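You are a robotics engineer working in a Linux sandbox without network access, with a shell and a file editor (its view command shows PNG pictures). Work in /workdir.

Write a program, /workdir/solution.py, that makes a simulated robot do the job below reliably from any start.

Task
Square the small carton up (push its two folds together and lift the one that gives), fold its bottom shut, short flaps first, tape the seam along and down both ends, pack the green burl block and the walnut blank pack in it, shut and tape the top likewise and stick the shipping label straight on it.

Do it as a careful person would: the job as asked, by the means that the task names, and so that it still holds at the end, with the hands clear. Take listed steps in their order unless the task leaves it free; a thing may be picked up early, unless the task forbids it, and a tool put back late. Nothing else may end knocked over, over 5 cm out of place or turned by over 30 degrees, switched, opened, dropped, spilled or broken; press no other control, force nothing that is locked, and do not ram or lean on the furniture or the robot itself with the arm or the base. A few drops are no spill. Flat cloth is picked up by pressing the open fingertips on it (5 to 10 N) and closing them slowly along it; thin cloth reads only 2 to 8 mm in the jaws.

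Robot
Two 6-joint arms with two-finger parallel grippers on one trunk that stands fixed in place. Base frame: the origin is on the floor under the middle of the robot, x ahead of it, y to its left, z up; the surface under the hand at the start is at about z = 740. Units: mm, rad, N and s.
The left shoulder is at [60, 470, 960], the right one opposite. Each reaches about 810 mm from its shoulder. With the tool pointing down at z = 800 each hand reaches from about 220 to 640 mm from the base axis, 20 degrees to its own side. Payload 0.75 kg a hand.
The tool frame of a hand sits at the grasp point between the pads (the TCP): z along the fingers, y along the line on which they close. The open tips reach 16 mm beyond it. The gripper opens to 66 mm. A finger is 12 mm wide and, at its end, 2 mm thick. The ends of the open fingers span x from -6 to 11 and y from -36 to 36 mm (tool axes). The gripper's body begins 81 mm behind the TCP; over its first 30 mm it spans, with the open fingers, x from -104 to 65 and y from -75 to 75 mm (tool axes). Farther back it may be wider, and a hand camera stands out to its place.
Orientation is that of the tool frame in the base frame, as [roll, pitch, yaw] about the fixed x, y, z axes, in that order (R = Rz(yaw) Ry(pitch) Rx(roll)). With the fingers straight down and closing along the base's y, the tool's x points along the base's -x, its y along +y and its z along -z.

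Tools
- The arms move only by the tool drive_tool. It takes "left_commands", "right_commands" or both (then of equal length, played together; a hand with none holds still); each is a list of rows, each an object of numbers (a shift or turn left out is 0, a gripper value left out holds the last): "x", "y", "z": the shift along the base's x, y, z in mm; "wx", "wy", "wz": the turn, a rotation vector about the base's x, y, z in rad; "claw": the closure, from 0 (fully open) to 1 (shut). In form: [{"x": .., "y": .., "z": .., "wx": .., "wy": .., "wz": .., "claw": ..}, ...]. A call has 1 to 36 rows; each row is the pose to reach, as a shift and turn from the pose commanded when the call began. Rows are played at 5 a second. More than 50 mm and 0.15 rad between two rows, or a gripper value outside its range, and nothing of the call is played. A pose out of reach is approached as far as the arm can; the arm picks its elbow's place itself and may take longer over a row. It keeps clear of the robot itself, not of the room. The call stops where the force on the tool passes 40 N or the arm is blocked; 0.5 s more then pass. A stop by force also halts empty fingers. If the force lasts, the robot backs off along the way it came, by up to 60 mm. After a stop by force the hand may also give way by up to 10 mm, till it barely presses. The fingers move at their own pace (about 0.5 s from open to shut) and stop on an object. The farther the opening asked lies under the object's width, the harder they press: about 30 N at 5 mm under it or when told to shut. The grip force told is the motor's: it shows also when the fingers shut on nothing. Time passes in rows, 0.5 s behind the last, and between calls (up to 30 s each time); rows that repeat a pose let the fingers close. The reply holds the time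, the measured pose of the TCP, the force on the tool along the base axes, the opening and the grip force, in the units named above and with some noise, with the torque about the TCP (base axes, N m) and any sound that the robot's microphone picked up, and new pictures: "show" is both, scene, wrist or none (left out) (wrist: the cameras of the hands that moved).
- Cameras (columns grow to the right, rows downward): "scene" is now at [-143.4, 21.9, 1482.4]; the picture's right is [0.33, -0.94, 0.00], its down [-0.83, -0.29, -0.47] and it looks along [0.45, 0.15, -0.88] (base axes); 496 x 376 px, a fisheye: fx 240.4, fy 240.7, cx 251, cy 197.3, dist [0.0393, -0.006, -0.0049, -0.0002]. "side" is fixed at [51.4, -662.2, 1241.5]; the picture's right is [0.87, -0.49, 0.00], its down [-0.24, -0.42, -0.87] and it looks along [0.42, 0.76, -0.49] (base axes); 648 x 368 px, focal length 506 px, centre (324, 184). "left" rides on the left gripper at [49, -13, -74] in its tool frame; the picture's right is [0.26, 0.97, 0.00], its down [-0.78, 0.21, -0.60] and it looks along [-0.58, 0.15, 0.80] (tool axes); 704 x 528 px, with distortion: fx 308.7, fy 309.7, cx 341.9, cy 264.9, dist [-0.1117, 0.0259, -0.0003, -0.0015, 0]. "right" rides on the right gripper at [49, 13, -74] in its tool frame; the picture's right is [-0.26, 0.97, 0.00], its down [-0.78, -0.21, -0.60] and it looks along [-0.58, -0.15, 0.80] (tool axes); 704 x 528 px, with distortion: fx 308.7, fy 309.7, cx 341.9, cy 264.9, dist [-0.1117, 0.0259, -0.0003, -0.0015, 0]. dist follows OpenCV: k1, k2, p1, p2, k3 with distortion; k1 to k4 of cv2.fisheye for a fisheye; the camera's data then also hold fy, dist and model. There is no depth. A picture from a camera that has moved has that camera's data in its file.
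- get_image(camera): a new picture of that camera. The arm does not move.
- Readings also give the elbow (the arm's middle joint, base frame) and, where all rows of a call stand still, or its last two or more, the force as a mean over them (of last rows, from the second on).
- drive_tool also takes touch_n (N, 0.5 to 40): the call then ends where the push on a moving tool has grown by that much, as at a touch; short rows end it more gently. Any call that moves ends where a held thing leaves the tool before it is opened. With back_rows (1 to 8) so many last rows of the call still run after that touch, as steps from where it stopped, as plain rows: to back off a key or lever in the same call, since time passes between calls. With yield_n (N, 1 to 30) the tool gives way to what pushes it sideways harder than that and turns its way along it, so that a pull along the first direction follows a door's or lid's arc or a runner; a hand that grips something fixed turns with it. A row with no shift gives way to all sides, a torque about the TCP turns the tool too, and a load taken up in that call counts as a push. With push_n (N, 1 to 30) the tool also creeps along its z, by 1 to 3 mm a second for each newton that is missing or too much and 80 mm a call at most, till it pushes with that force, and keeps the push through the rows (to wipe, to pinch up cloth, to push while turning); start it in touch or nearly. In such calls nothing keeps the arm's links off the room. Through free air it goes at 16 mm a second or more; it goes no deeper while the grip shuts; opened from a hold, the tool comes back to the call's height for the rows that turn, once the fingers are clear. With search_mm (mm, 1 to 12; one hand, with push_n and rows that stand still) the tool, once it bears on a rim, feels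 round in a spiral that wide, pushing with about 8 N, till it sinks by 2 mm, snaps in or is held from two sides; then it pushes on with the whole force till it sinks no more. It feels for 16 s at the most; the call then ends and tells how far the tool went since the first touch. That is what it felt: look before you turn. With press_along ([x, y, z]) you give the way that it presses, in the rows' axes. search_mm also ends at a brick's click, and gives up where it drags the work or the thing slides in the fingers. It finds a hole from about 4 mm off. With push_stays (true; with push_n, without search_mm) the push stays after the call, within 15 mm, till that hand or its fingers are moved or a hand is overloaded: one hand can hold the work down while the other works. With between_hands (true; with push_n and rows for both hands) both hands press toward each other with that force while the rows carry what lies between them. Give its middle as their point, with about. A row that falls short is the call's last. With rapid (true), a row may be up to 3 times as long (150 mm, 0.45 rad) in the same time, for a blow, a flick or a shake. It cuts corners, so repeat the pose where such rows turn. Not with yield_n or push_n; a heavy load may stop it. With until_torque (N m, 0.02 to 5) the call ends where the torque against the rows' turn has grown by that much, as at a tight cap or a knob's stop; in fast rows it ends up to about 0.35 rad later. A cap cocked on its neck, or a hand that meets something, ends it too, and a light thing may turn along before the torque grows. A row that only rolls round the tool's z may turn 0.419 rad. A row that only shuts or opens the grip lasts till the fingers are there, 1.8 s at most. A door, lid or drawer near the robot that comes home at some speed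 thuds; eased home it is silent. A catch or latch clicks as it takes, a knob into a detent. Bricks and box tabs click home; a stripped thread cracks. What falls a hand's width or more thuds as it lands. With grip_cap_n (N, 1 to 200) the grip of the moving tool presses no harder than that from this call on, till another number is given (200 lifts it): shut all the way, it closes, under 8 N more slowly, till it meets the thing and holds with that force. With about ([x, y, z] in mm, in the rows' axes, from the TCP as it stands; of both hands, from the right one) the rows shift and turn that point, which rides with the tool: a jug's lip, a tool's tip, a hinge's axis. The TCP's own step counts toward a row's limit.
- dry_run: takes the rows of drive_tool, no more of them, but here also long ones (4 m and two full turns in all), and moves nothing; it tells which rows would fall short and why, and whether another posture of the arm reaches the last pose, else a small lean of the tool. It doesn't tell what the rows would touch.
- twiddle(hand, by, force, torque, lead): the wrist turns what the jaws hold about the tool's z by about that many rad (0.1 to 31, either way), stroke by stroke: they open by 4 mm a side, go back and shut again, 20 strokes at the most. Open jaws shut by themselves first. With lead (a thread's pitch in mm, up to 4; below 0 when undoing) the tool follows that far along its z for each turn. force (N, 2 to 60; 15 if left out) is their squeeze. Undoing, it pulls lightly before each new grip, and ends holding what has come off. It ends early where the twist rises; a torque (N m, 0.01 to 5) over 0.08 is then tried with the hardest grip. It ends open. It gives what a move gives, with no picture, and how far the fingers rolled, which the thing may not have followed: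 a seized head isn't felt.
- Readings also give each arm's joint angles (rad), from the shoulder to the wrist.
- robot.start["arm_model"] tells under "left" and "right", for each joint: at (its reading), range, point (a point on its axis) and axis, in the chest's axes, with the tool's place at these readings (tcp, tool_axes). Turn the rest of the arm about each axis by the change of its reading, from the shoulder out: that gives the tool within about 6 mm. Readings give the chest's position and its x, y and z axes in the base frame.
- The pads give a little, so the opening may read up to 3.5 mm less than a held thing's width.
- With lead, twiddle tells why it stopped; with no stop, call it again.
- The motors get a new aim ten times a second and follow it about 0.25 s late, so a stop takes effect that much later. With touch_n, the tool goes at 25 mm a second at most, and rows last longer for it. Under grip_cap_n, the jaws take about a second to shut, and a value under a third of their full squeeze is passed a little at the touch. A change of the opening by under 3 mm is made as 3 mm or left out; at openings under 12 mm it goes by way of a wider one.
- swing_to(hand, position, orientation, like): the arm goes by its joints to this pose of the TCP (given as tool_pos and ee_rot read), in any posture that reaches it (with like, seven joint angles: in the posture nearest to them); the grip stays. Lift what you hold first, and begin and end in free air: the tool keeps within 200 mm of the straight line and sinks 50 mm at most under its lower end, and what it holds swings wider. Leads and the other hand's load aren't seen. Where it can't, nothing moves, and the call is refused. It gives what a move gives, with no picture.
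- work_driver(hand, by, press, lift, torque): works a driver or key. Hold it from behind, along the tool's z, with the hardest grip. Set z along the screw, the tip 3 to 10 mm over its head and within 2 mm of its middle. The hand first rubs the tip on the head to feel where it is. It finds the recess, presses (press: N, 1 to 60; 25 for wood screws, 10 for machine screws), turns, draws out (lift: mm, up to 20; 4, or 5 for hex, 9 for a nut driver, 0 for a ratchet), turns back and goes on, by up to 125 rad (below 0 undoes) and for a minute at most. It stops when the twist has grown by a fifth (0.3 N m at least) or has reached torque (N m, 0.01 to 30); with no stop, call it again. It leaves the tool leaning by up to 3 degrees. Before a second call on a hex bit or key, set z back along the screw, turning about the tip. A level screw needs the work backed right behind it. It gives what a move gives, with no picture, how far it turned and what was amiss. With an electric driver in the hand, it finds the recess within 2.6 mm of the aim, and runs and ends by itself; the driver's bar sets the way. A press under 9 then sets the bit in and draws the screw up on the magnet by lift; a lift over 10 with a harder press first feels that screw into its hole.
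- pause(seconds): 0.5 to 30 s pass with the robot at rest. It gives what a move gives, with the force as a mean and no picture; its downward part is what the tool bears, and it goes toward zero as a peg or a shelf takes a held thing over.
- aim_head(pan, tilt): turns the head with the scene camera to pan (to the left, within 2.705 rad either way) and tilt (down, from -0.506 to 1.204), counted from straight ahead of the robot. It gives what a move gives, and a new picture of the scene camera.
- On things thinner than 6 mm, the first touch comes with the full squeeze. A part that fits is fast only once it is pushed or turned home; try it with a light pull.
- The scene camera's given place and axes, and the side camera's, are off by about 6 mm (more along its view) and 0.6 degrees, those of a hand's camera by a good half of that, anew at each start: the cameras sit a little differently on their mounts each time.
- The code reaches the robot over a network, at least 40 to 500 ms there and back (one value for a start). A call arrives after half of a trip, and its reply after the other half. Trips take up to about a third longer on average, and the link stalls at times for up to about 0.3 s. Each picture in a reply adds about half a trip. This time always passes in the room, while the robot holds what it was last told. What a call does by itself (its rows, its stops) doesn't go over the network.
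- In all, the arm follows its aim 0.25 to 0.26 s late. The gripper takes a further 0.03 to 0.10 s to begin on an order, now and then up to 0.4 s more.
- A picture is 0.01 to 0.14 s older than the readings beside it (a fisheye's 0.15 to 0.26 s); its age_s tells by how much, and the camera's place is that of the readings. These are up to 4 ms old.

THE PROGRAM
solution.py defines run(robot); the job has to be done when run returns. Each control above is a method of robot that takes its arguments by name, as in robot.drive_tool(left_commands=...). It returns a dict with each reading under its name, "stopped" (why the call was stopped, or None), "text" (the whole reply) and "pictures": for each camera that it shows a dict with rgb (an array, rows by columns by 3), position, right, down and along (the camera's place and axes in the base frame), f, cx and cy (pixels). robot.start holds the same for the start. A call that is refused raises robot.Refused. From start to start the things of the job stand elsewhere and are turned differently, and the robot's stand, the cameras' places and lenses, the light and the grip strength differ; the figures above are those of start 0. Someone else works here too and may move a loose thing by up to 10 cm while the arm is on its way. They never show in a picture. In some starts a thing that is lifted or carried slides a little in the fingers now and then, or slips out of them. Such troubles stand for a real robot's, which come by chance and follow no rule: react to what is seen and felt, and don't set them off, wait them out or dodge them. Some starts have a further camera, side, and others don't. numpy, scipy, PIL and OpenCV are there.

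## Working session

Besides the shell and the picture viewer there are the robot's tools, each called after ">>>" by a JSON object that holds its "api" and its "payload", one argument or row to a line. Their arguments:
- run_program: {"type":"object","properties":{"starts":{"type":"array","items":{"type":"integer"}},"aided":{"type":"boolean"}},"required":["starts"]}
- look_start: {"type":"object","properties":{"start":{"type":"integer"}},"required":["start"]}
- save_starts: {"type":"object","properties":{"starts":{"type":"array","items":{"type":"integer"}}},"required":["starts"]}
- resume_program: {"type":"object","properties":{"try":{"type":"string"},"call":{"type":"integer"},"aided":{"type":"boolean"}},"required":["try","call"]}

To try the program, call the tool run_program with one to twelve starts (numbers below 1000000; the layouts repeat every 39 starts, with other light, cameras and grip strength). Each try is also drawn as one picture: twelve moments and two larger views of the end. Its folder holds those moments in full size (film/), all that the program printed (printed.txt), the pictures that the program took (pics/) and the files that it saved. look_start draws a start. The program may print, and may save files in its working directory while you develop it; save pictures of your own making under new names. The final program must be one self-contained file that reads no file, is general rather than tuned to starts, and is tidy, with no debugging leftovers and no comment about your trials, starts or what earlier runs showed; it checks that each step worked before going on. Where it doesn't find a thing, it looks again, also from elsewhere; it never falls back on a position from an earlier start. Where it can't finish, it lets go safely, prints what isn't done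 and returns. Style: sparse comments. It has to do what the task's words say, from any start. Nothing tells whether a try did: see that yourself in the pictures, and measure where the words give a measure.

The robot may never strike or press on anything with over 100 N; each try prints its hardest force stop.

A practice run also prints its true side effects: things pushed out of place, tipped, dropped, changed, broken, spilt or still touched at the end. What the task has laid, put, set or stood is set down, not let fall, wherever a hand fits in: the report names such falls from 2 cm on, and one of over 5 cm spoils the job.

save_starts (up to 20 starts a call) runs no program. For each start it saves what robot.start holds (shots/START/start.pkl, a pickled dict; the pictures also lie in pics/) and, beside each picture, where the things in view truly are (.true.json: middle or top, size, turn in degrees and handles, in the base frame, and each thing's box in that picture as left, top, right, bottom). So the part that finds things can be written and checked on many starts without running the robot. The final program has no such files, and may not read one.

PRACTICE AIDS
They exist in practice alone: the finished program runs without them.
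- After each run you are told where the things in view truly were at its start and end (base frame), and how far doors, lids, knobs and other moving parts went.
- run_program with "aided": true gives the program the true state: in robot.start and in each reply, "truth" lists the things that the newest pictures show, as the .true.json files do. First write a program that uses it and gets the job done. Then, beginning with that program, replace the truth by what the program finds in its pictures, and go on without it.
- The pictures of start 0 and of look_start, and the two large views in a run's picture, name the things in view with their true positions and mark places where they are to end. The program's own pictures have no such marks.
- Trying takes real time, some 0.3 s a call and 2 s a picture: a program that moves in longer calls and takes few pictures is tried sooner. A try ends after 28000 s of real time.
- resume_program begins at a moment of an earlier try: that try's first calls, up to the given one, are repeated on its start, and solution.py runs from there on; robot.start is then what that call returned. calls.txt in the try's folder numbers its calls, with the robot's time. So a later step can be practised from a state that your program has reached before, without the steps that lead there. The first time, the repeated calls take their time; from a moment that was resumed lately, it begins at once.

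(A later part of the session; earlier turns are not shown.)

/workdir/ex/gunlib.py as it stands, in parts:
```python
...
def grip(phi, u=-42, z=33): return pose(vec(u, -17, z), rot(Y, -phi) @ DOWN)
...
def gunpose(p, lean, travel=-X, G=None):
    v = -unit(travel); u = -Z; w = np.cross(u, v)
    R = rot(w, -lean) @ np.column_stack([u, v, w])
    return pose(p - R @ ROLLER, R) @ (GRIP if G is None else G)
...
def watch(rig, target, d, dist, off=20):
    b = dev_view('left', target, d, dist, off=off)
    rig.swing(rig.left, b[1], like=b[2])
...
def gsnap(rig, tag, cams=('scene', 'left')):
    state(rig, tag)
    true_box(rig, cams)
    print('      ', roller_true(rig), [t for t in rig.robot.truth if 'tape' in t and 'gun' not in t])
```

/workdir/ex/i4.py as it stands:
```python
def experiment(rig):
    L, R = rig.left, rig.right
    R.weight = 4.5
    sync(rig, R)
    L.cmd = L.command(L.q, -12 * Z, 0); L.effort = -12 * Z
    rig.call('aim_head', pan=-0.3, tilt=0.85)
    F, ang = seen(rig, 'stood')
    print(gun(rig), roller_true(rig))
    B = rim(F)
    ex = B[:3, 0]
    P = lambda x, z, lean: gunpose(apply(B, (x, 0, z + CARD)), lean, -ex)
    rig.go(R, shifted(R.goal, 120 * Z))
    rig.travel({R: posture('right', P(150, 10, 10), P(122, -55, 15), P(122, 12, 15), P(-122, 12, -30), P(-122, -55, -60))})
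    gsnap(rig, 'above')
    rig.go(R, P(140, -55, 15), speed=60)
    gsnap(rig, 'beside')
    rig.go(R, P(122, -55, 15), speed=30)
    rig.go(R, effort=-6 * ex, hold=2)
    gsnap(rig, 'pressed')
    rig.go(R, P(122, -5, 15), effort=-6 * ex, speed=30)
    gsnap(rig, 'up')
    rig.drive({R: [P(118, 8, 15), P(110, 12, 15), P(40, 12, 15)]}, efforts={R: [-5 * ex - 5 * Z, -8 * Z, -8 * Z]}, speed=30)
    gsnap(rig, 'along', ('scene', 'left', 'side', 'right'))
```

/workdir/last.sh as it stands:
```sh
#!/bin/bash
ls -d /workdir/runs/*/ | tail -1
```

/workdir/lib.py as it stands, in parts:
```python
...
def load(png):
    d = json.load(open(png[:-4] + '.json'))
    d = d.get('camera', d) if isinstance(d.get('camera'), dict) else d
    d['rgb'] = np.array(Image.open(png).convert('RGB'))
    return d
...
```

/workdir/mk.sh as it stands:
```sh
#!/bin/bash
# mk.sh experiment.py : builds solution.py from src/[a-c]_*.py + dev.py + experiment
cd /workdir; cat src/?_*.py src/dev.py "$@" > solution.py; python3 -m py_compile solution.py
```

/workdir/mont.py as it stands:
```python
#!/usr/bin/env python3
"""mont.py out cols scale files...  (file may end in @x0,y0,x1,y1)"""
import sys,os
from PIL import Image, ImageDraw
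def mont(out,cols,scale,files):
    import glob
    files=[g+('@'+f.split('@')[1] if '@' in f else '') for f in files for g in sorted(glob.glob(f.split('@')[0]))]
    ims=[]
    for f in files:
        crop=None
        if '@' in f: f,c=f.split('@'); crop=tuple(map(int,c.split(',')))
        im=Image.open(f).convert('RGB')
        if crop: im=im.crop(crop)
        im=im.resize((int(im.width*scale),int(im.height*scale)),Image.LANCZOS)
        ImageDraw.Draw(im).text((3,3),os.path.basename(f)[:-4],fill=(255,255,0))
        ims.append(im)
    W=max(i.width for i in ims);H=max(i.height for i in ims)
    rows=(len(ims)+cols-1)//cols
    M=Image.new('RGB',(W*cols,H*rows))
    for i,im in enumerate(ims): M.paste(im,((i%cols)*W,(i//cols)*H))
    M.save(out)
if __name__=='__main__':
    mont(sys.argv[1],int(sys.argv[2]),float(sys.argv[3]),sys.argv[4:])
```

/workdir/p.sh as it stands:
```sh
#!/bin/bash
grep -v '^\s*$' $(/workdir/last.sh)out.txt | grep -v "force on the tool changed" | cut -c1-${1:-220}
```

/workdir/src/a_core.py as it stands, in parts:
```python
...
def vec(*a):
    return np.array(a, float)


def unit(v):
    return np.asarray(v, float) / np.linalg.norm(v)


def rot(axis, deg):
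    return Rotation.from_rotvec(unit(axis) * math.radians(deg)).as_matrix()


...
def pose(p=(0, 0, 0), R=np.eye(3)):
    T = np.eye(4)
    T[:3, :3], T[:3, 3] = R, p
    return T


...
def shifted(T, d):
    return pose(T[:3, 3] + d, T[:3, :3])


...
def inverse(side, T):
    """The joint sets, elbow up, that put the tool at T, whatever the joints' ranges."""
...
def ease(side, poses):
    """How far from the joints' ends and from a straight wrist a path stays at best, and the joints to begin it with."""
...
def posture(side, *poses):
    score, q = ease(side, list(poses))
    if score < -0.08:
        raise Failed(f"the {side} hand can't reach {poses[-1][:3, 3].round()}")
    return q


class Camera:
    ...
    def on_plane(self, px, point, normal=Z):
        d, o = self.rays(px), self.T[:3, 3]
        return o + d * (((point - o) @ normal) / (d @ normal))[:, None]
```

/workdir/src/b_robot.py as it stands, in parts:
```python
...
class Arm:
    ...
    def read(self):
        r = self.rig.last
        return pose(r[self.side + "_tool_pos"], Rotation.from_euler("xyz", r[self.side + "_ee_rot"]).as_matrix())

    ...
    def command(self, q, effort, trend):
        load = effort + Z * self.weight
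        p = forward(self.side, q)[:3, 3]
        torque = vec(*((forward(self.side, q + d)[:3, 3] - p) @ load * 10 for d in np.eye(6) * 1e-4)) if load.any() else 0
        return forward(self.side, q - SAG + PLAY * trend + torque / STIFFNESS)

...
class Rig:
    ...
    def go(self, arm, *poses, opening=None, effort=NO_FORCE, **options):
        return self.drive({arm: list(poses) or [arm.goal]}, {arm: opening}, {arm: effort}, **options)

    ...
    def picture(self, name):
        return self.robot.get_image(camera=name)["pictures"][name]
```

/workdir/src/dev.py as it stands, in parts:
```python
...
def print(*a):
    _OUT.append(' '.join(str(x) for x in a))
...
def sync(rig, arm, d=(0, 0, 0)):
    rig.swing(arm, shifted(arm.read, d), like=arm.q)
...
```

```bash
cd /workdir; cat > t2.py <<'EOF'
exec(open('src/a_core.py').read()); exec(open('src/c_carton.py').read()); exec(open('ex/gunlib.py').read())
np.set_printoptions(precision=2, suppress=True, linewidth=200)
top=920
def path(c, trav, G, leans=(15,15,0,-60)):
    t=vec(math.cos(math.radians(trav)),math.sin(math.radians(trav)),0)
    P=lambda s,z,l: gunpose(vec(c[0],c[1],top+z)+t*s,l,t,G)
    return [P(-150,10,leans[0]),P(-122,-55,leans[0]),P(-122,12,leans[1]),P(0,12,leans[2]),P(122,12,leans[3]),P(122,-55,leans[3]),P(122,-55,-44)]
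for phi in (0,20,43,60):
  for flip in (0,180):
    G=grip(phi)@pose(R=rot(Z,flip))
    for c in ((350,-115),(400,-115),(350,-200),(350,-30)):
        print(phi,flip,c,' '.join('%d:%5.2f'%(tr,ease('right',path(c,tr,G))[0]) for tr in range(90,271,15)))
G=grip(43)
for T in path((357,-115),177,G):
    print(T[:3,3].round(), inverse('right',T)[:1])
EOF
python3 t2.py
```

```text
0 0 (350, -115) 90:-9.00 105: 0.23 120:-1.49 135:-1.27 150:-0.99 165:-0.59 180: 0.06 195:-9.00 210:-9.00 225:-9.00 240:-9.00 255:-9.00 270:-9.00
0 0 (400, -115) 90:-9.00 105: 0.06 120:-1.44 135:-1.16 150:-0.81 165:-0.30 180:-0.12 195:-9.00 210:-9.00 225:-9.00 240:-9.00 255:-9.00 270:-9.00
0 0 (350, -200) 90: 0.17 105:-1.57 120:-1.42 135:-1.23 150:-1.00 165:-0.67 180:-0.02 195: 0.03 210:-9.00 225:-9.00 240:-9.00 255:-9.00 270:-9.00
0 0 (350, -30) 90:-9.00 105:-9.00 120:-0.11 135:-1.37 150:-1.03 165:-0.59 180: 0.00 195:-9.00 210:-9.00 225:-9.00 240:-9.00 255:-9.00 270:-9.00
0 180 (350, -115) 90:-9.00 105: 0.28 120: 0.29 135: 0.28 150: 0.28 165: 0.27 180: 0.25 195:-9.00 210:-9.00 225:-9.00 240:-9.00 255:-9.00 270:-9.00
0 180 (400, -115) 90:-9.00 105: 0.26 120: 0.29 135: 0.28 150: 0.27 165: 0.27 180:-0.12 195:-9.00 210:-9.00 225:-9.00 240:-9.00 255:-9.00 270:-9.00
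0 180 (350, -200) 90: 0.18 105: 0.29 120: 0.28 135: 0.28 150: 0.27 165: 0.21 180:-0.02 195: 0.03 210:-9.00 225:-9.00 240:-9.00 255:-9.00 270:-9.00
0 180 (350, -30) 90:-9.00 105:-9.00 120: 0.24 135: 0.29 150: 0.28 165: 0.27 180: 0.27 195:-9.00 210:-9.00 225:-9.00 240:-9.00 255:-9.00 270:-9.00
20 0 (350, -115) 90:-9.00 105:-9.00 120:-0.72 135:-1.50 150: 0.27 165:-1.36 180:-1.07 195:-9.00 210:-9.00 225:-9.00 240:-9.00 255:-9.00 270:-9.00
20 0 (400, -115) 90:-9.00 105:-9.00 120:-0.31 135:-0.45 150: 0.21 165:-1.18 180:-9.00 195:-9.00 210:-9.00 225:-9.00 240:-9.00 255:-9.00 270:-9.00
20 0 (350, -200) 90:-9.00 105:-1.54 120:-1.53 135:-1.50 150: 0.27 165: 0.09 180: 0.08 195:-9.00 210:-9.00 225:-9.00 240:-9.00 255:-9.00 270:-9.00
20 0 (350, -30) 90:-9.00 105:-9.00 120:-9.00 135:-1.46 150:-1.44 165:-0.68 180:-9.00 195:-9.00 210:-9.00 225:-9.00 240:-9.00 255:-9.00 270:-9.00
20 180 (350, -115) 90:-9.00 105:-9.00 120:-0.72 135:-0.78 150: 0.27 165:-0.77 180:-0.19 195:-9.00 210:-9.00 225:-9.00 240:-9.00 255:-9.00 270:-9.00
20 180 (400, -115) 90:-9.00 105:-9.00 120:-0.31 135:-0.45 150: 0.21 165:-0.47 180:-9.00 195:-9.00 210:-9.00 225:-9.00 240:-9.00 255:-9.00 270:-9.00
20 180 (350, -200) 90:-9.00 105:-0.55 120:-0.67 135:-0.73 150: 0.27 165: 0.09 180: 0.08 195:-9.00 210:-9.00 225:-9.00 240:-9.00 255:-9.00 270:-9.00
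20 180 (350, -30) 90:-9.00 105:-9.00 120:-9.00 135:-0.74 150:-0.84 165:-0.68 180:-9.00 195:-9.00 210:-9.00 225:-9.00 240:-9.00 255:-9.00 270:-9.00
43 0 (350, -115) 90:-9.00 105:-9.00 120:-9.00 135:-0.94 150:-1.02 165:-1.14 180:-9.00 195:-9.00 210:-9.00 225:-9.00 240:-9.00 255:-9.00 270:-9.00
43 0 (400, -115) 90:-9.00 105:-9.00 120:-9.00 135:-0.90 150:-1.00 165:-9.00 180:-9.00 195:-9.00 210:-9.00 225:-9.00 240:-9.00 255:-9.00 270:-9.00
43 0 (350, -200) 90:-9.00 105:-9.00 120:-1.03 135:-1.09 150:-1.15 165:-1.23 180:-9.00 195:-9.00 210:-9.00 225:-9.00 240:-9.00 255:-9.00 270:-9.00
43 0 (350, -30) 90:-9.00 105:-9.00 120:-9.00 135:-9.00 150:-0.85 165:-9.00 180:-9.00 195:-9.00 210:-9.00 225:-9.00 240:-9.00 255:-9.00 270:-9.00
43 180 (350, -115) 90:-9.00 105:-9.00 120:-9.00 135: 0.29 150: 0.28 165: 0.27 180:-9.00 195:-9.00 210:-9.00 225:-9.00 240:-9.00 255:-9.00 270:-9.00
43 180 (400, -115) 90:-9.00 105:-9.00 120:-9.00 135: 0.29 150: 0.28 165:-9.00 180:-9.00 195:-9.00 210:-9.00 225:-9.00 240:-9.00 255:-9.00 270:-9.00
43 180 (350, -200) 90:-9.00 105:-9.00 120: 0.28 135: 0.28 150: 0.28 165: 0.23 180:-9.00 195:-9.00 210:-9.00 225:-9.00 240:-9.00 255:-9.00 270:-9.00
43 180 (350, -30) 90:-9.00 105:-9.00 120:-9.00 135:-9.00 150: 0.29 165:-9.00 180:-9.00 195:-9.00 210:-9.00 225:-9.00 240:-9.00 255:-9.00 270:-9.00
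60 0 (350, -115) 90:-9.00 105:-9.00 120:-9.00 135:-9.00 150:-0.80 165:-9.00 180:-9.00 195:-9.00 210:-9.00 225:-9.00 240:-9.00 255:-9.00 270:-9.00
60 0 (400, -115) 90:-9.00 105:-9.00 120:-9.00 135:-0.66 150:-9.00 165:-9.00 180:-9.00 195:-9.00 210:-9.00 225:-9.00 240:-9.00 255:-9.00 270:-9.00
60 0 (350, -200) 90:-9.00 105:-9.00 120:-0.84 135:-0.89 150:-0.97 165:-9.00 180:-9.00 195:-9.00 210:-9.00 225:-9.00 240:-9.00 255:-9.00 270:-9.00
60 0 (350, -30) 90:-9.00 105:-9.00 120:-9.00 135:-9.00 150:-0.60 165:-9.00 180:-9.00 195:-9.00 210:-9.00 225:-9.00 240:-9.00 255:-9.00 270:-9.00
60 180 (350, -115) 90:-9.00 105:-9.00 120:-9.00 135:-9.00 150: 0.29 165:-9.00 180:-9.00 195:-9.00 210:-9.00 225:-9.00 240:-9.00 255:-9.00 270:-9.00
60 180 (400, -115) 90:-9.00 105:-9.00 120:-9.00 135: 0.06 150:-9.00 165:-9.00 180:-9.00 195:-9.00 210:-9.00 225:-9.00 240:-9.00 255:-9.00 270:-9.00
60 180 (350, -200) 90:-9.00 105:-9.00 120: 0.00 135: 0.29 150: 0.29 165:-9.00 180:-9.00 195:-9.00 210:-9.00 225:-9.00 240:-9.00 255:-9.00 270:-9.00
60 180 (350, -30) 90:-9.00 105:-9.00 120:-9.00 135:-9.00 150:-0.01 165:-9.00 180:-9.00 195:-9.00 210:-9.00 225:-9.00 240:-9.00 255:-9.00 270:-9.00
[ 586. -131. 1099.] []
[ 558. -130. 1034.] [array([0.35, 0.85, 0.55, 0.84, 1.56, 2.16])]
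[ 558. -130. 1101.] []
[ 390. -121. 1116.] [array([0.56, 0.07, 1.51, 0.72, 1.13, 2.01])]
[  93. -105. 1053.] [array([ 1.96, -0.26,  2.33, -1.45,  1.02, -2.35])]
[  93. -105.  986.] [array([ 1.96, -0.1 ,  2.45, -1.62,  1.01, -2.03])]
[ 132. -107. 1020.] [array([ 1.71, -0.32,  2.4 , -1.37,  0.66, -2.31])]
```

```bash
cd /workdir; python3 - <<'EOF'
s=open('ex/i4.py').read()
s=s.replace("posture('right', P(150, 10, 10), P(122, -55, 15), P(122, 12, 15), P(-122, 12, -30), P(-122, -55, -60))","posture('right', P(140, 10, 0), P(122, -55, 10))").replace(', 15)',', 10)')
open('ex/i4.py','w').write(s)
EOF
./mk.sh ex/gunlib.py ex/i4.py
```

```text
(no output)
```

>>> {"api": "resume_program", "payload": {
  "try": "049_start32",
  "call": 135,
  "aided": true
}}

```text
start 32: the program ran to its end; ended at 262 s after 23 calls; force stops 0; side effects: ship carton back bottom is still touched; ship carton front bottom is still touched; ship gun is still touched; picture: runs/051_start32/film.png
truly, at the start (base frame, mm): small carton middle [417.0, -20.0, 742.0], turned -84.0 degrees; green burl block middle [390.0, 190.0, 757.0], turned -5.0 degrees; small carton inside top [373.0, -24.0, 818.0], turned -84.0 degrees; walnut blank pack middle [404.0, 340.0, 751.0], turned 96.0 degrees; shipping label middle [584.0, 305.0, 815.0], turned -118.0 degrees; small carton front bottom flap middle [329.0, -29.0, 742.0], turned to 0.0 degrees (shut 90.0, open 0.0); small carton left bottom flap middle [329.0, 6.0, 748.0], turned to 0.0 degrees (shut 90.0, open 0.0); small carton back bottom flap middle [345.0, -178.0, 751.0], turned to 0.0 degrees (shut 90.0, open 0.0); small carton left wall middle [413.0, 15.0, 748.0], turned to 2.0 degrees (shut 90.0, open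 0.0); maple pen blank middle [397.0, 465.0, 785.0], turned -90.0 degrees; small carton back wall middle [433.0, -169.0, 751.0], turned to 178.0 degrees (shut 90.0, open 0.0); maple pen blank middle [397.0, 510.0, 785.0], turned -90.0 degrees; label feeder middle [607.0, 292.0, 777.0], turned -118.0 degrees; blue sealing ring middle [331.0, 481.0, 767.0], turned -90.0 degrees; small carton left top flap middle [498.0, 24.0, 748.0], turned to 0.0 degrees (shut 90.0, open 0.0); small carton front top flap middle [505.0, -10.0, 742.0], turned to 0.0 degrees (shut 90.0, open 0.0)
truly, at the end (base frame, mm): small carton middle [343.0, -195.0, 867.0], turned -5.0 degrees; green burl block middle [390.0, 190.0, 757.0], turned -5.0 degrees; small carton inside top [350.0, -119.0, 911.0], turned -5.0 degrees; walnut blank pack middle [404.0, 340.0, 751.0], turned 96.0 degrees; shipping label middle [584.0, 305.0, 815.0], turned -118.0 degrees; small carton left bottom flap middle [279.0, -114.0, 913.0], turned to 90.0 degrees (shut 90.0, open 0.0); small carton back bottom flap middle [359.0, -81.0, 917.0], turned to 90.3 degrees (shut 90.0, open 0.0); small carton left wall middle [241.0, -108.0, 866.0], turned to 87.6 degrees (shut 90.0, open 0.0); small carton front bottom flap middle [346.0, -157.0, 917.0], turned to 90.2 degrees (shut 90.0, open 0.0); red tape gun middle [509.0, -135.0, 1029.0], turned -28.0 degrees; small carton back wall middle [363.0, -43.0, 867.0], turned to 92.4 degrees (shut 90.0, open 0.0); small carton right bottom flap middle [426.0, -124.0, 914.0], turned to 90.0 degrees (shut 90.0, open 0.0); small carton left top flap middle [242.0, -108.0, 781.0], turned to 0.0 degrees (shut 90.0, open 0.0); small carton back top flap middle [363.0, -42.0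, 778.0], turned to -1.2 degrees (shut 90.0, open 0.0); small carton right wall middle [464.0, -129.0, 867.0], turned to 87.6 degrees (shut 90.0, open 0.0); small carton right top flap middle [464.0, -129.0, 782.0], turned to 0.2 degrees (shut 90.0, open 0.0)
truly, parts that move: small carton front bottom flap turns from 90 (shut) to 0 (open) degrees: 0 at the start, 0 to 90.3 on the way, 90.2 at the end; small carton left bottom flap turns from 90 (shut) to 0 (open) degrees: 0 at the start, 0 to 90 on the way, 90 at the end; small carton back bottom flap turns from 90 (shut) to 0 (open) degrees: 0 at the start, 0 to 90.3 on the way, 90.3 at the end; small carton left wall turns from 90 (shut) to 0 (open) degrees: 2 at the start, 2 to 87.6 on the way, 87.6 at the end; small carton back wall turns from 90 (shut) to 0 (open) degrees: 178 at the start, 92.4 to 178 on the way, 92.4 at the end; small carton left top flap turns from 90 (shut) to 0 (open) degrees: 0 at the start, 0 to 0 on the way, 0 at the end; small carton front top flap turns from 90 (shut) to 0 (open) degrees: 0 at the start, 0 to 3 on the way, 2.5 at the end; small carton right bottom flap turns from 90 (shut) to 0 (open) degrees: 90 at the start, 90 to 90 on the way, 90 at the end
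```

```bash
cd /workdir; ./p.sh; ls runs/051*/pics/*.png | tail -16
```

```text
[2 t=238] stood | L p[ 287 -103  937] e[0 0 0] F[ 0  3 21] g66 | R p[ 486 -465 1008] e[0 0 0] F[ 1  1 -4] g22
      box [ 357 -116  866] x [-100    5    0] z [   0    0 -100] ang 87.6 bot 90 90 90 90 top 3 0 -2 - n11 res 1.8
gun(right) c[ 503 -433  970] yaw34 tilt43 h[ 457 -485 1035] z[ 842 1098] roller [ 616 -416  873] w [56 41 72] | tcp in gun [-50 -17  33] phi 43
[6 t=246] above | L p[ 287 -103  937] e[0 0 0] F[ 1  3 20] g66 | R p[ 529 -129 1113] e[-1  0  0] F[-4 -2 -5] g22
      box [ 357 -116  866] x [-100    5    0] z [   0    0 -100] ang 87.6 bot 90 90 90 90 top 3 0 -2 - n11 res 1.8
       roller [ 497 -104  918] w [  -5 -100   -6] | tcp in gun [-54 -16  40] phi 47 []
[9 t=249] beside | L p[ 287 -103  937] e[0 0 0] F[ 0  2 19] g66 | R p[ 561 -132 1037] e[ 0 -2 -3] F[-6 -3 -5] g22
      box [ 357 -116  866] x [-100    5    0] z [   0    0 -100] ang 87.6 bot 90 90 90 90 top 3 0 -2 - n11 res 1.8
       roller [ 495 -105  851] w [  -7 -100   -6] | tcp in gun [-55 -16  40] phi 47 []
[13 t=252] pressed | L p[ 287 -103  937] e[0 0 0] F[ 0  4 21] g66 | R p[ 544 -127 1029] e[  1   2 -10] F[ 6  0 -5] g22
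      box [ 357 -116  866] x [-100    5    0] z [   0    0 -100] ang 87.6 bot 90 90 90 90 top 3 0 -2 - n11 res 1.8
       roller [ 483 -102  840] w [  -5 -100   -5] | tcp in gun [-55 -17  41] phi 47 []
[16 t=256] up | L p[ 287 -103  937] e[0 0 0] F[ 0  2 20] g66 | R p[ 541 -127 1089] e[-2  2 -1] F[-2 -3 -7] g22
      box [ 357 -116  866] x [-100    5    0] z [   0    0 -100] ang 87.6 bot 90 90 90 90 top 3 0 -2 - n11 res 1.8
       roller [ 483 -102  899] w [  -5 -100   -6] | tcp in gun [-55 -15  40] phi 47 []
  [19] heard: rip
[19 t=261] along | L p[ 284 -104  937] e[-3 -2  0] F[ 0  1 18] g66 | R p[ 485 -143 1084] e[ 24 -19 -23] F[11  1 -2] g28
      box [ 353 -119  866] x [-100    9    0] z [   0    0 -100] ang 87.6 bot 90 90 90 90 top 2 0 -1 0 n12 res 1.6
       roller [ 475 -136  883] w [  -9 -100    3] | tcp in gun [-57 -17  41] phi 43 []
runs/051_start32/pics/176_right.png
runs/051_start32/pics/178_scene.png
runs/051_start32/pics/179_scene.png
runs/051_start32/pics/180_right.png
runs/051_start32/pics/183_scene.png
runs/051_start32/pics/184_left.png
runs/051_start32/pics/186_scene.png
runs/051_start32/pics/187_left.png
runs/051_start32/pics/190_scene.png
runs/051_start32/pics/191_left.png
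runs/051_start32/pics/193_scene.png
runs/051_start32/pics/194_left.png
runs/051_start32/pics/196_scene.png
runs/051_start32/pics/197_left.png
runs/051_start32/pics/198_side.png
runs/051_start32/pics/199_right.png
```

```bash
cd /workdir; python3 mont.py v/a.png 3 0.9 "runs/051*/pics/187_left.png" "runs/051*/pics/194_left.png" "runs/051*/pics/197_left.png" "runs/051*/pics/198_side.png" "runs/051*/pics/196_scene.png" "runs/051*/pics/199_right.png"; python3 - <<'EOF'
import pickle,glob
L=pickle.load(open(glob.glob('runs/051*/log.pkl')[0],'rb'))
print(L[18]['reply']['text'][:900])
EOF
```

```text
time_s: 260.6
left_tool_pos: [284.1, -104.3, 937.0]
left_ee_rot: [3.13, 0.538, 2.297]
left_contact_force: [0.5, 1.2, 18.5]
left_moment: [0.3, -0.29, -0.11]
left_finger_gap: 66.1
left_grasp_force: 0.0
left_joint angles: [1.271, 0.644, 0.0, 1.112, -0.284, 0.913, 0.548]
left_elbow: [127.0, 252.0, 1163.9]
right_tool_pos: [484.8, -143.3, 1084.0]
right_ee_rot: [-2.925, -0.763, 1.326]
right_contact_force: [11.4, 0.6, -2.2]
right_moment: [-0.22, -1.21, -0.06]
right_finger_gap: 27.9
right_grasp_force: 26.8
right_joint angles: [0.403, 0.401, 0.0, 1.129, 0.752, 1.361, 2.063]
right_elbow: [218.1, -401.9, 1213.0]
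right joints allow a turn about the tool's z of: [0.873, -5.061]
chest position: [0.0, -0.0, 960.2]
chest axes: [[1.0, 0.0, -0.0001], [0.0, 1.0, 0.0], [0.0001, 0.0, 1.0]]
head pan, tilt: [-0.3, 0.85]
heard: rip
```

View /workdir/v/a.png

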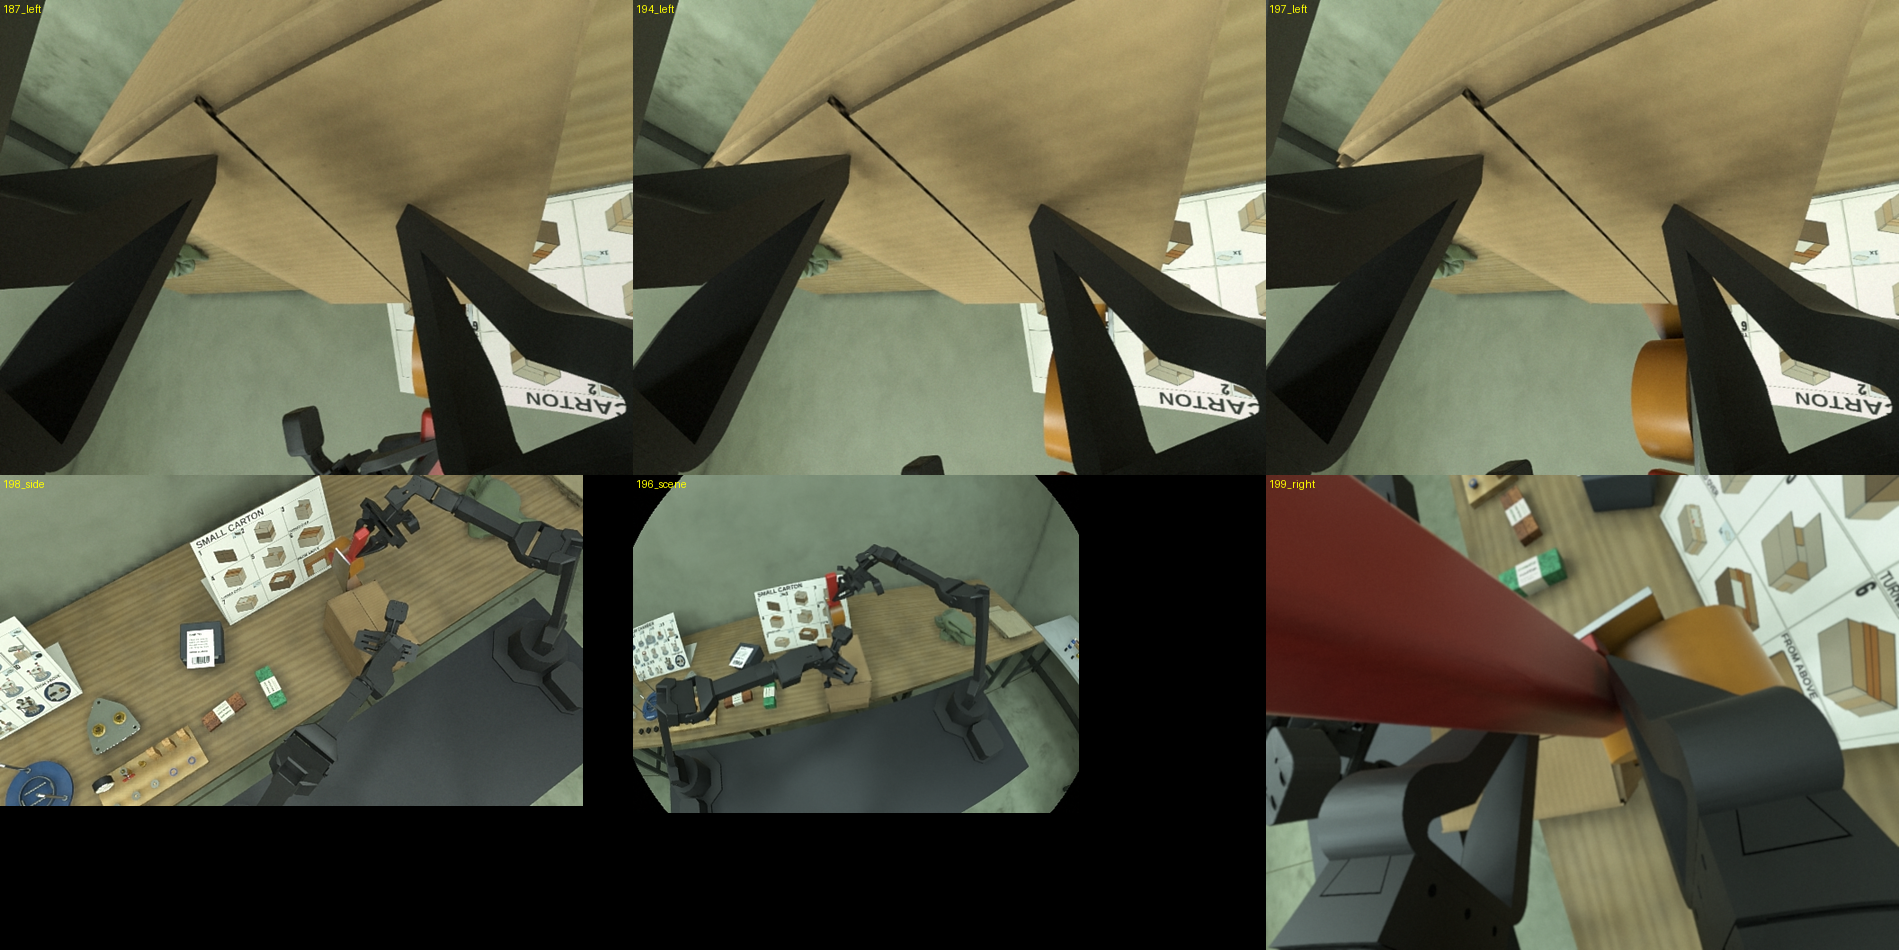

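```bash
cd /workdir
cat > ex/i5.py <<'EOF'
def experiment(rig):
    L, R = rig.left, rig.right
    R.weight = 4.5
    L.cmd = L.command(L.q, -12 * Z, 0); L.effort = -12 * Z
    sync(rig, R, (25, 0, 0))
    gsnap(rig, 'eased', ('scene',))
    for k in range(4):
        rig.go(R, shifted(R.goal, 20 * Z - 3 * X), speed=40, hold=2)
        gsnap(rig, 'up', ('scene',))
    rig.picture('side'); rig.picture('left')
    rig.go(L, L.goal, shifted(L.goal, 30 * Z), shifted(L.goal, 90 * Z + 60 * Y))
    watch(rig, (480, -125, 900), (0.35, 1, 0.35), 200)
    gsnap(rig, 'watch', ('scene', 'left', 'side'))
EOF
./mk.sh ex/gunlib.py ex/i5.py; tail -1 runs/051*/calls.txt
```

```text
158 261.9 s get_image
```

>>> {"api": "resume_program", "payload": {
  "try": "051_start32",
  "call": 158,
  "aided": true
}}

```text
start 32: the program ran to its end; ended at 280 s after 17 calls; force stops 0; side effects: ship gun is still touched; picture: runs/052_start32/film.png
truly, at the start (base frame, mm): small carton middle [417.0, -20.0, 742.0], turned -84.0 degrees; green burl block middle [390.0, 190.0, 757.0], turned -5.0 degrees; small carton inside top [373.0, -24.0, 818.0], turned -84.0 degrees; walnut blank pack middle [404.0, 340.0, 751.0], turned 96.0 degrees; shipping label middle [584.0, 305.0, 815.0], turned -118.0 degrees; small carton front bottom flap middle [329.0, -29.0, 742.0], turned to 0.0 degrees (shut 90.0, open 0.0); small carton left bottom flap middle [329.0, 6.0, 748.0], turned to 0.0 degrees (shut 90.0, open 0.0); small carton back bottom flap middle [345.0, -178.0, 751.0], turned to 0.0 degrees (shut 90.0, open 0.0); small carton left wall middle [413.0, 15.0, 748.0], turned to 2.0 degrees (shut 90.0, open 0.0); maple pen blank middle [397.0, 465.0, 785.0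], turned -90.0 degrees; small carton back wall middle [433.0, -169.0, 751.0], turned to 178.0 degrees (shut 90.0, open 0.0); maple pen blank middle [397.0, 510.0, 785.0], turned -90.0 degrees; label feeder middle [607.0, 292.0, 777.0], turned -118.0 degrees; blue sealing ring middle [331.0, 481.0, 767.0], turned -90.0 degrees; small carton left top flap middle [498.0, 24.0, 748.0], turned to 0.0 degrees (shut 90.0, open 0.0); small carton front top flap middle [505.0, -10.0, 742.0], turned to 0.0 degrees (shut 90.0, open 0.0)
truly, at the end (base frame, mm): small carton middle [322.0, -184.0, 866.0], turned -14.0 degrees; green burl block middle [390.0, 190.0, 757.0], turned -5.0 degrees; small carton inside top [340.0, -109.0, 911.0], turned -14.0 degrees; walnut blank pack middle [404.0, 340.0, 751.0], turned 96.0 degrees; shipping label middle [584.0, 305.0, 815.0], turned -118.0 degrees; red tape gun middle [507.0, -141.0, 1105.0], turned 152.0 degrees; small carton right bottom flap middle [414.0, -126.0, 914.0], turned to 88.8 degrees (shut 90.0, open 0.0); small carton back bottom flap middle [355.0, -67.0, 937.0], turned to 58.3 degrees (shut 90.0, open 0.0); small carton right wall middle [451.0, -136.0, 866.0], turned to 88.0 degrees (shut 90.0, open 0.0); small carton back wall middle [363.0, -36.0, 866.0], turned to 92.0 degrees (shut 90.0, open 0.0); small carton right top flap middle [451.0, -137.0, 782.0], turned to 0.2 degrees (shut 90.0, open 0.0); small carton front bottom flap middle [329.0, -153.0, 938.0], turned to 57.0 degrees (shut 90.0, open 0.0); small carton back top flap middle [363.0, -36.0, 778.0], turned to 0.9 degrees (shut 90.0, open 0.0); small carton left bottom flap middle [271.0, -93.0, 914.0], turned to 88.7 degrees (shut 90.0, open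 0.0); carton leaflet middle [728.0, -23.0, 873.0], turned -90.0 degrees; small carton left wall middle [234.0, -83.0, 866.0], turned to 88.0 degrees (shut 90.0, open 0.0)
truly, parts that move: small carton front bottom flap turns from 90 (shut) to 0 (open) degrees: 0 at the start, 0 to 90.3 on the way, 57 at the end; small carton left bottom flap turns from 90 (shut) to 0 (open) degrees: 0 at the start, 0 to 90 on the way, 88.7 at the end; small carton back bottom flap turns from 90 (shut) to 0 (open) degrees: 0 at the start, 0 to 90.3 on the way, 58.3 at the end; small carton left wall turns from 90 (shut) to 0 (open) degrees: 2 at the start, 2 to 88 on the way, 88 at the end; small carton back wall turns from 90 (shut) to 0 (open) degrees: 178 at the start, 92 to 178 on the way, 92 at the end; small carton left top flap turns from 90 (shut) to 0 (open) degrees: 0 at the start, 0 to 0 on the way, 0 at the end; small carton front top flap turns from 90 (shut) to 0 (open) degrees: 0 at the start, 0 to 3 on the way, 2.2 at the end; small carton right bottom flap turns from 90 (shut) to 0 (open) degrees: 90 at the start, 88.8 to 90 on the way, 88.8 at the end
```

```bash
cd /workdir; ./p.sh; ls runs/052*/pics/*.png | tail -6
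```

```text
[1 t=264] eased | L p[ 284 -104  937] e[1 0 0] F[-1  2 20] g66 | R p[ 512 -150 1082] e[ 4 -7 -2] F[-3 -2 -5] g24
      box [ 352 -120  866] x [-99  11   0] z [   0    0 -100] ang 87.6 bot 90 90 90 90 top - 0 -1 0 n11 res 2.0
       roller [ 473 -151  886] w [-10 -99   5] | tcp in gun [-55 -17  33] phi 43 []
[3 t=266] up | L p[ 284 -104  937] e[1 0 0] F[-1  2 20] g66 | R p[ 512 -151 1099] e[ 7 -8 -5] F[-2 -2 -6] g23
      box [ 352 -120  866] x [-99  11   0] z [   0    0 -100] ang 87.6 bot 90 90 90 90 top - 0 -1 0 n11 res 2.0
       roller [ 475 -151  903] w [-10 -99   4] | tcp in gun [-55 -16  33] phi 44 []
[5 t=268] up | L p[ 284 -104  937] e[1 0 0] F[ 1  2 19] g66 | R p[ 509 -152 1121] e[ 7 -9 -3] F[-3 -2 -5] g23
      box [ 352 -120  866] x [-99  11   0] z [   0    0 -100] ang 87.6 bot 90 90 90 90 top - 0 -1 0 n11 res 2.0
       roller [ 467 -138  926] w [-12 -99  -3] | tcp in gun [-55 -16  32] phi 48 []
[7 t=270] up | L p[ 284 -104  937] e[1 0 0] F[ 0  1 19] g66 | R p[ 501 -146 1141] e[ 2 -2 -2] F[-6 -2 -7] g22
      box [ 352 -120  866] x [-99  11   0] z [   0    0 -100] ang 87.6 bot 90 90 90 90 top - 0 -1 0 n11 res 2.0
       roller [ 447 -131  949] w [-11 -99  -3] | tcp in gun [-56 -15  32] phi 48 []
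[9 t=272] up | L p[ 284 -104  937] e[1 0 0] F[ 0  2 21] g66 | R p[ 498 -145 1162] e[ 2 -2 -2] F[-3 -1 -6] g22
      box [ 352 -120  866] x [-99  11   0] z [   0    0 -100] ang 87.6 bot 90 90 90 90 top - 0 -1 0 n11 res 2.0
       roller [ 443 -130  969] w [-11 -99  -3] | tcp in gun [-56 -14  33] phi 48 []
[14 t=278] watch | L p[500 -24 953] e[ 0  1 -6] F[-5  2  0] g66 | R p[ 498 -145 1162] e[ 1 -2 -2] F[-4 -2 -5] g22
      box [ 342 -110  866] x [-97  24   0] z [   0    0 -100] ang 88.0 bot 57 89 58 89 top - - 1 0 n10 res 1.4
       roller [ 443 -130  969] w [-11 -99  -3] | tcp in gun [-56 -15  32] phi 48 []
runs/052_start32/pics/212_scene.png
runs/052_start32/pics/213_side.png
runs/052_start32/pics/214_left.png
runs/052_start32/pics/217_scene.png
runs/052_start32/pics/218_left.png
runs/052_start32/pics/219_side.png
```

```bash
cd /workdir; python3 mont.py v/a.png 2 1.3 "runs/052*/pics/218_left.png" "runs/052*/pics/219_side.png@250,0,648,260" "runs/052*/pics/214_left.png" "runs/052*/pics/213_side.png@250,0,648,260"
```

```text
(no output)
```

View /workdir/v/a.png

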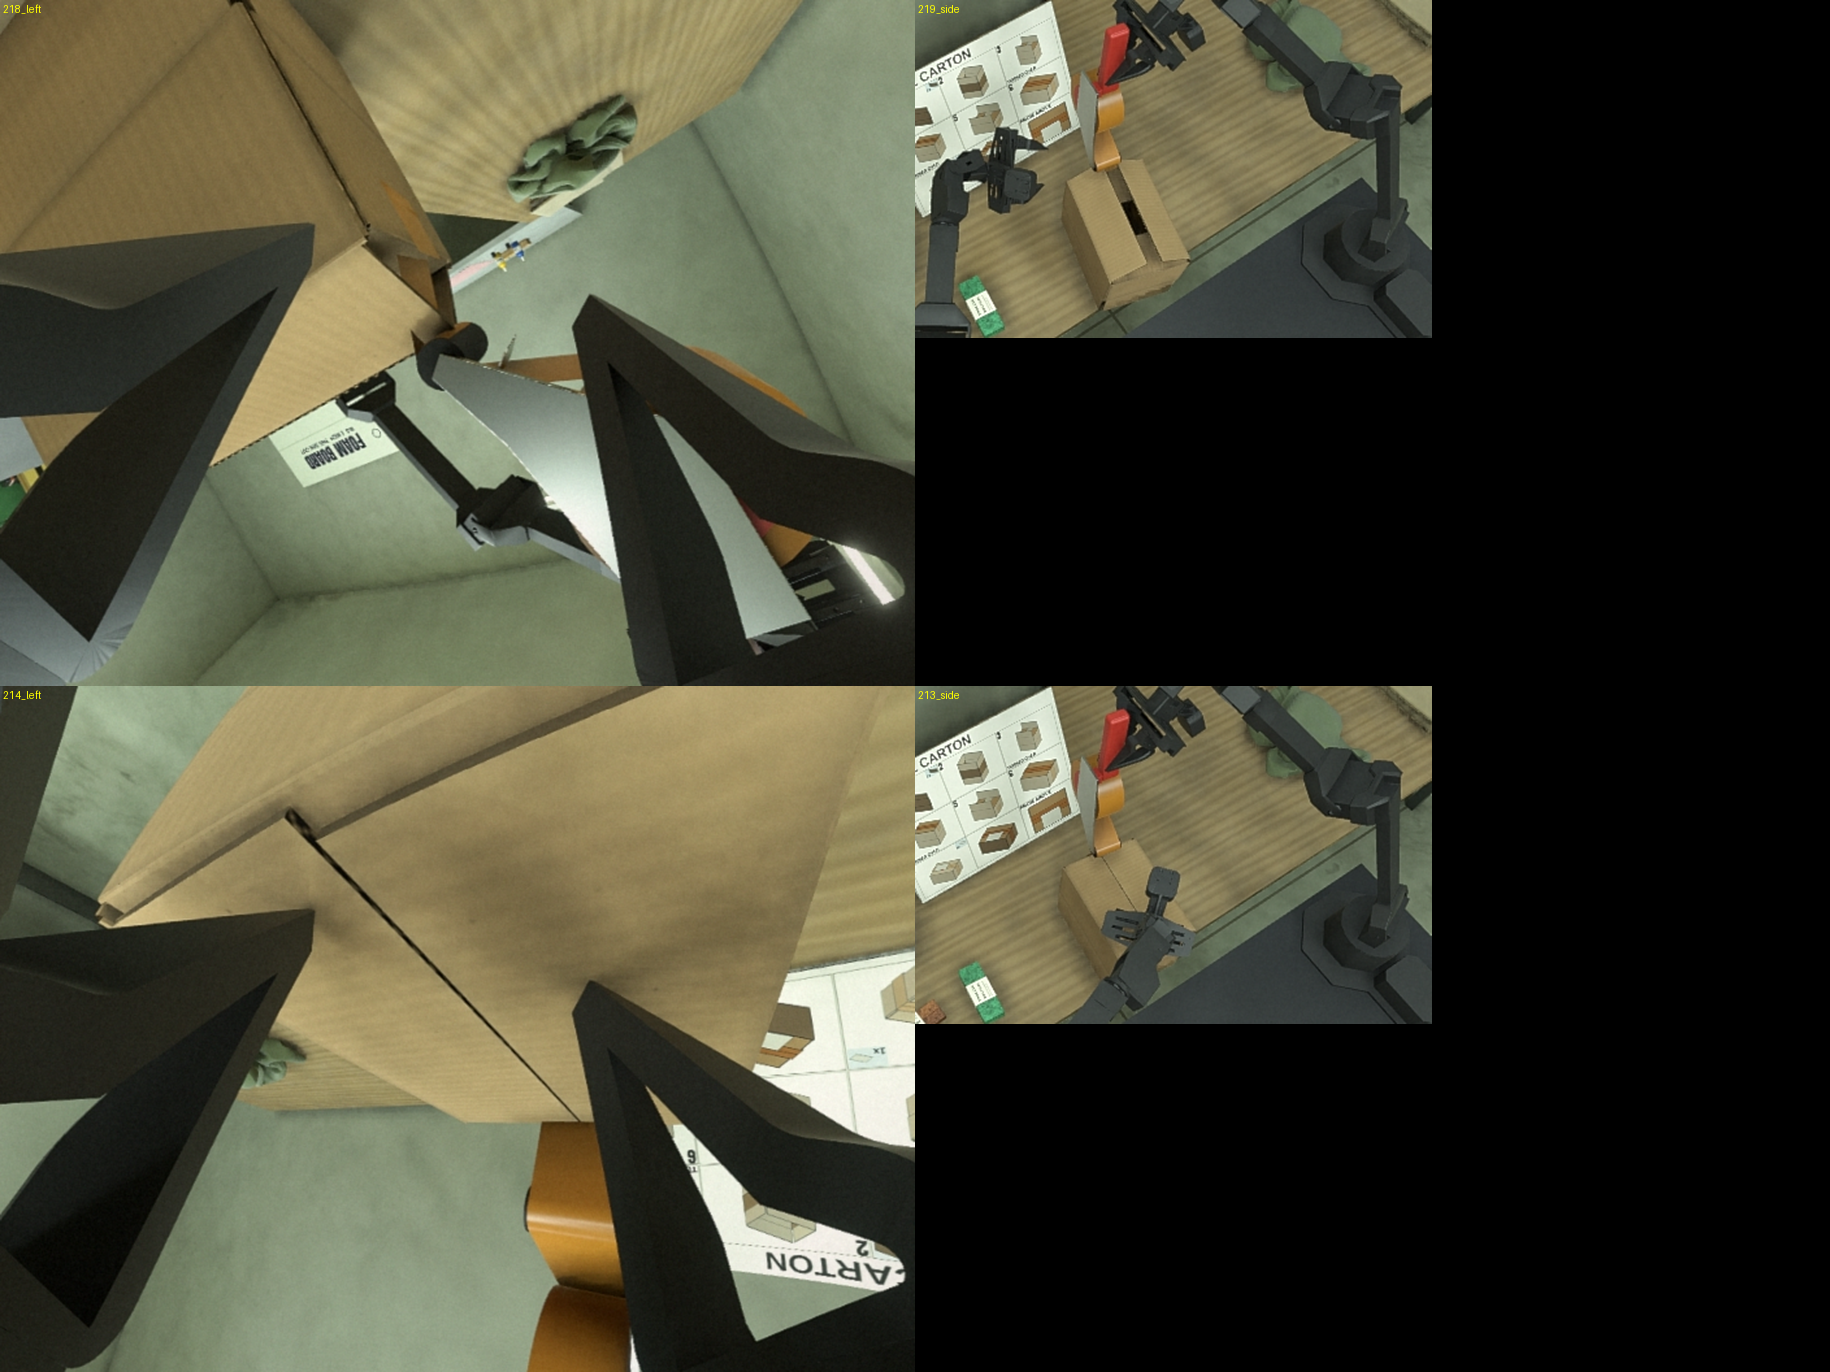

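```bash
cd /workdir; python3 - <<'EOF'
import glob,json,numpy as np,cv2
exec(open('src/a_core.py').read())
from PIL import Image
f=glob.glob('runs/052*/pics/218_left.png')[0]
d=json.load(open(f[:-3]+'json')); print({k:v for k,v in d.items() if k!='truth'})
im=Image.open(f).crop((250,110,430,320)).resize((900,1050),Image.LANCZOS); im.save('v/a.png')
EOF
```

```text
{'position': [542.4, 55.8, 956.7], 'right': [0.7736, -0.438, 0.458], 'down': [-0.4097, 0.2057, 0.8887], 'along': [-0.4835, -0.8751, -0.0203], 'f': 308.7, 'cx': 341.9, 'cy': 264.9, 'fy': 309.7, 'dist': [-0.1117, 0.0259, -0.0003, -0.0015, 0], 'model': 'radial', 'age_s': 0.053}
```

View /workdir/v/a.png

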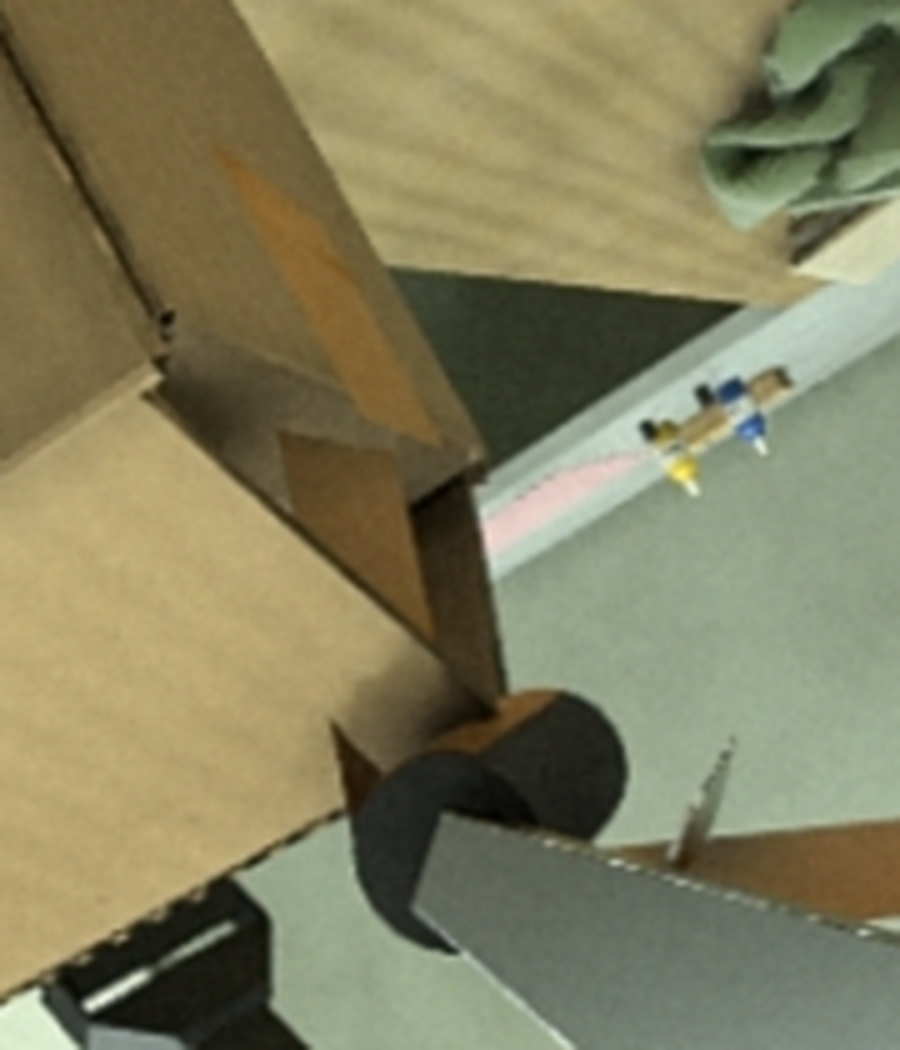

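```bash
cd /workdir; python3 - <<'EOF'
import glob,json,numpy as np,cv2
exec(open('src/a_core.py').read())
f=glob.glob('runs/052*/pics/218_left.png')[0]
d=json.load(open(f[:-3]+'json')); d['rgb']=None
c=Camera(d)
n=unit([0.97,-0.24,0]); o=vec(451,-136,866)+2*n
px=[(218,145),(355,410),(445,445),(320,215),(170,335),(470,448)]
for p in c.on_plane([(250+a/5,110+b/5) for a,b in px],o,n): print(((p-o)@np.cross(Z,n)).round(), p[2].round())
EOF
```

```text
21.0 867.0
21.0 906.0
-25.0 906.0
-22.0 866.0
76.0 906.0
-45.0 904.0
```

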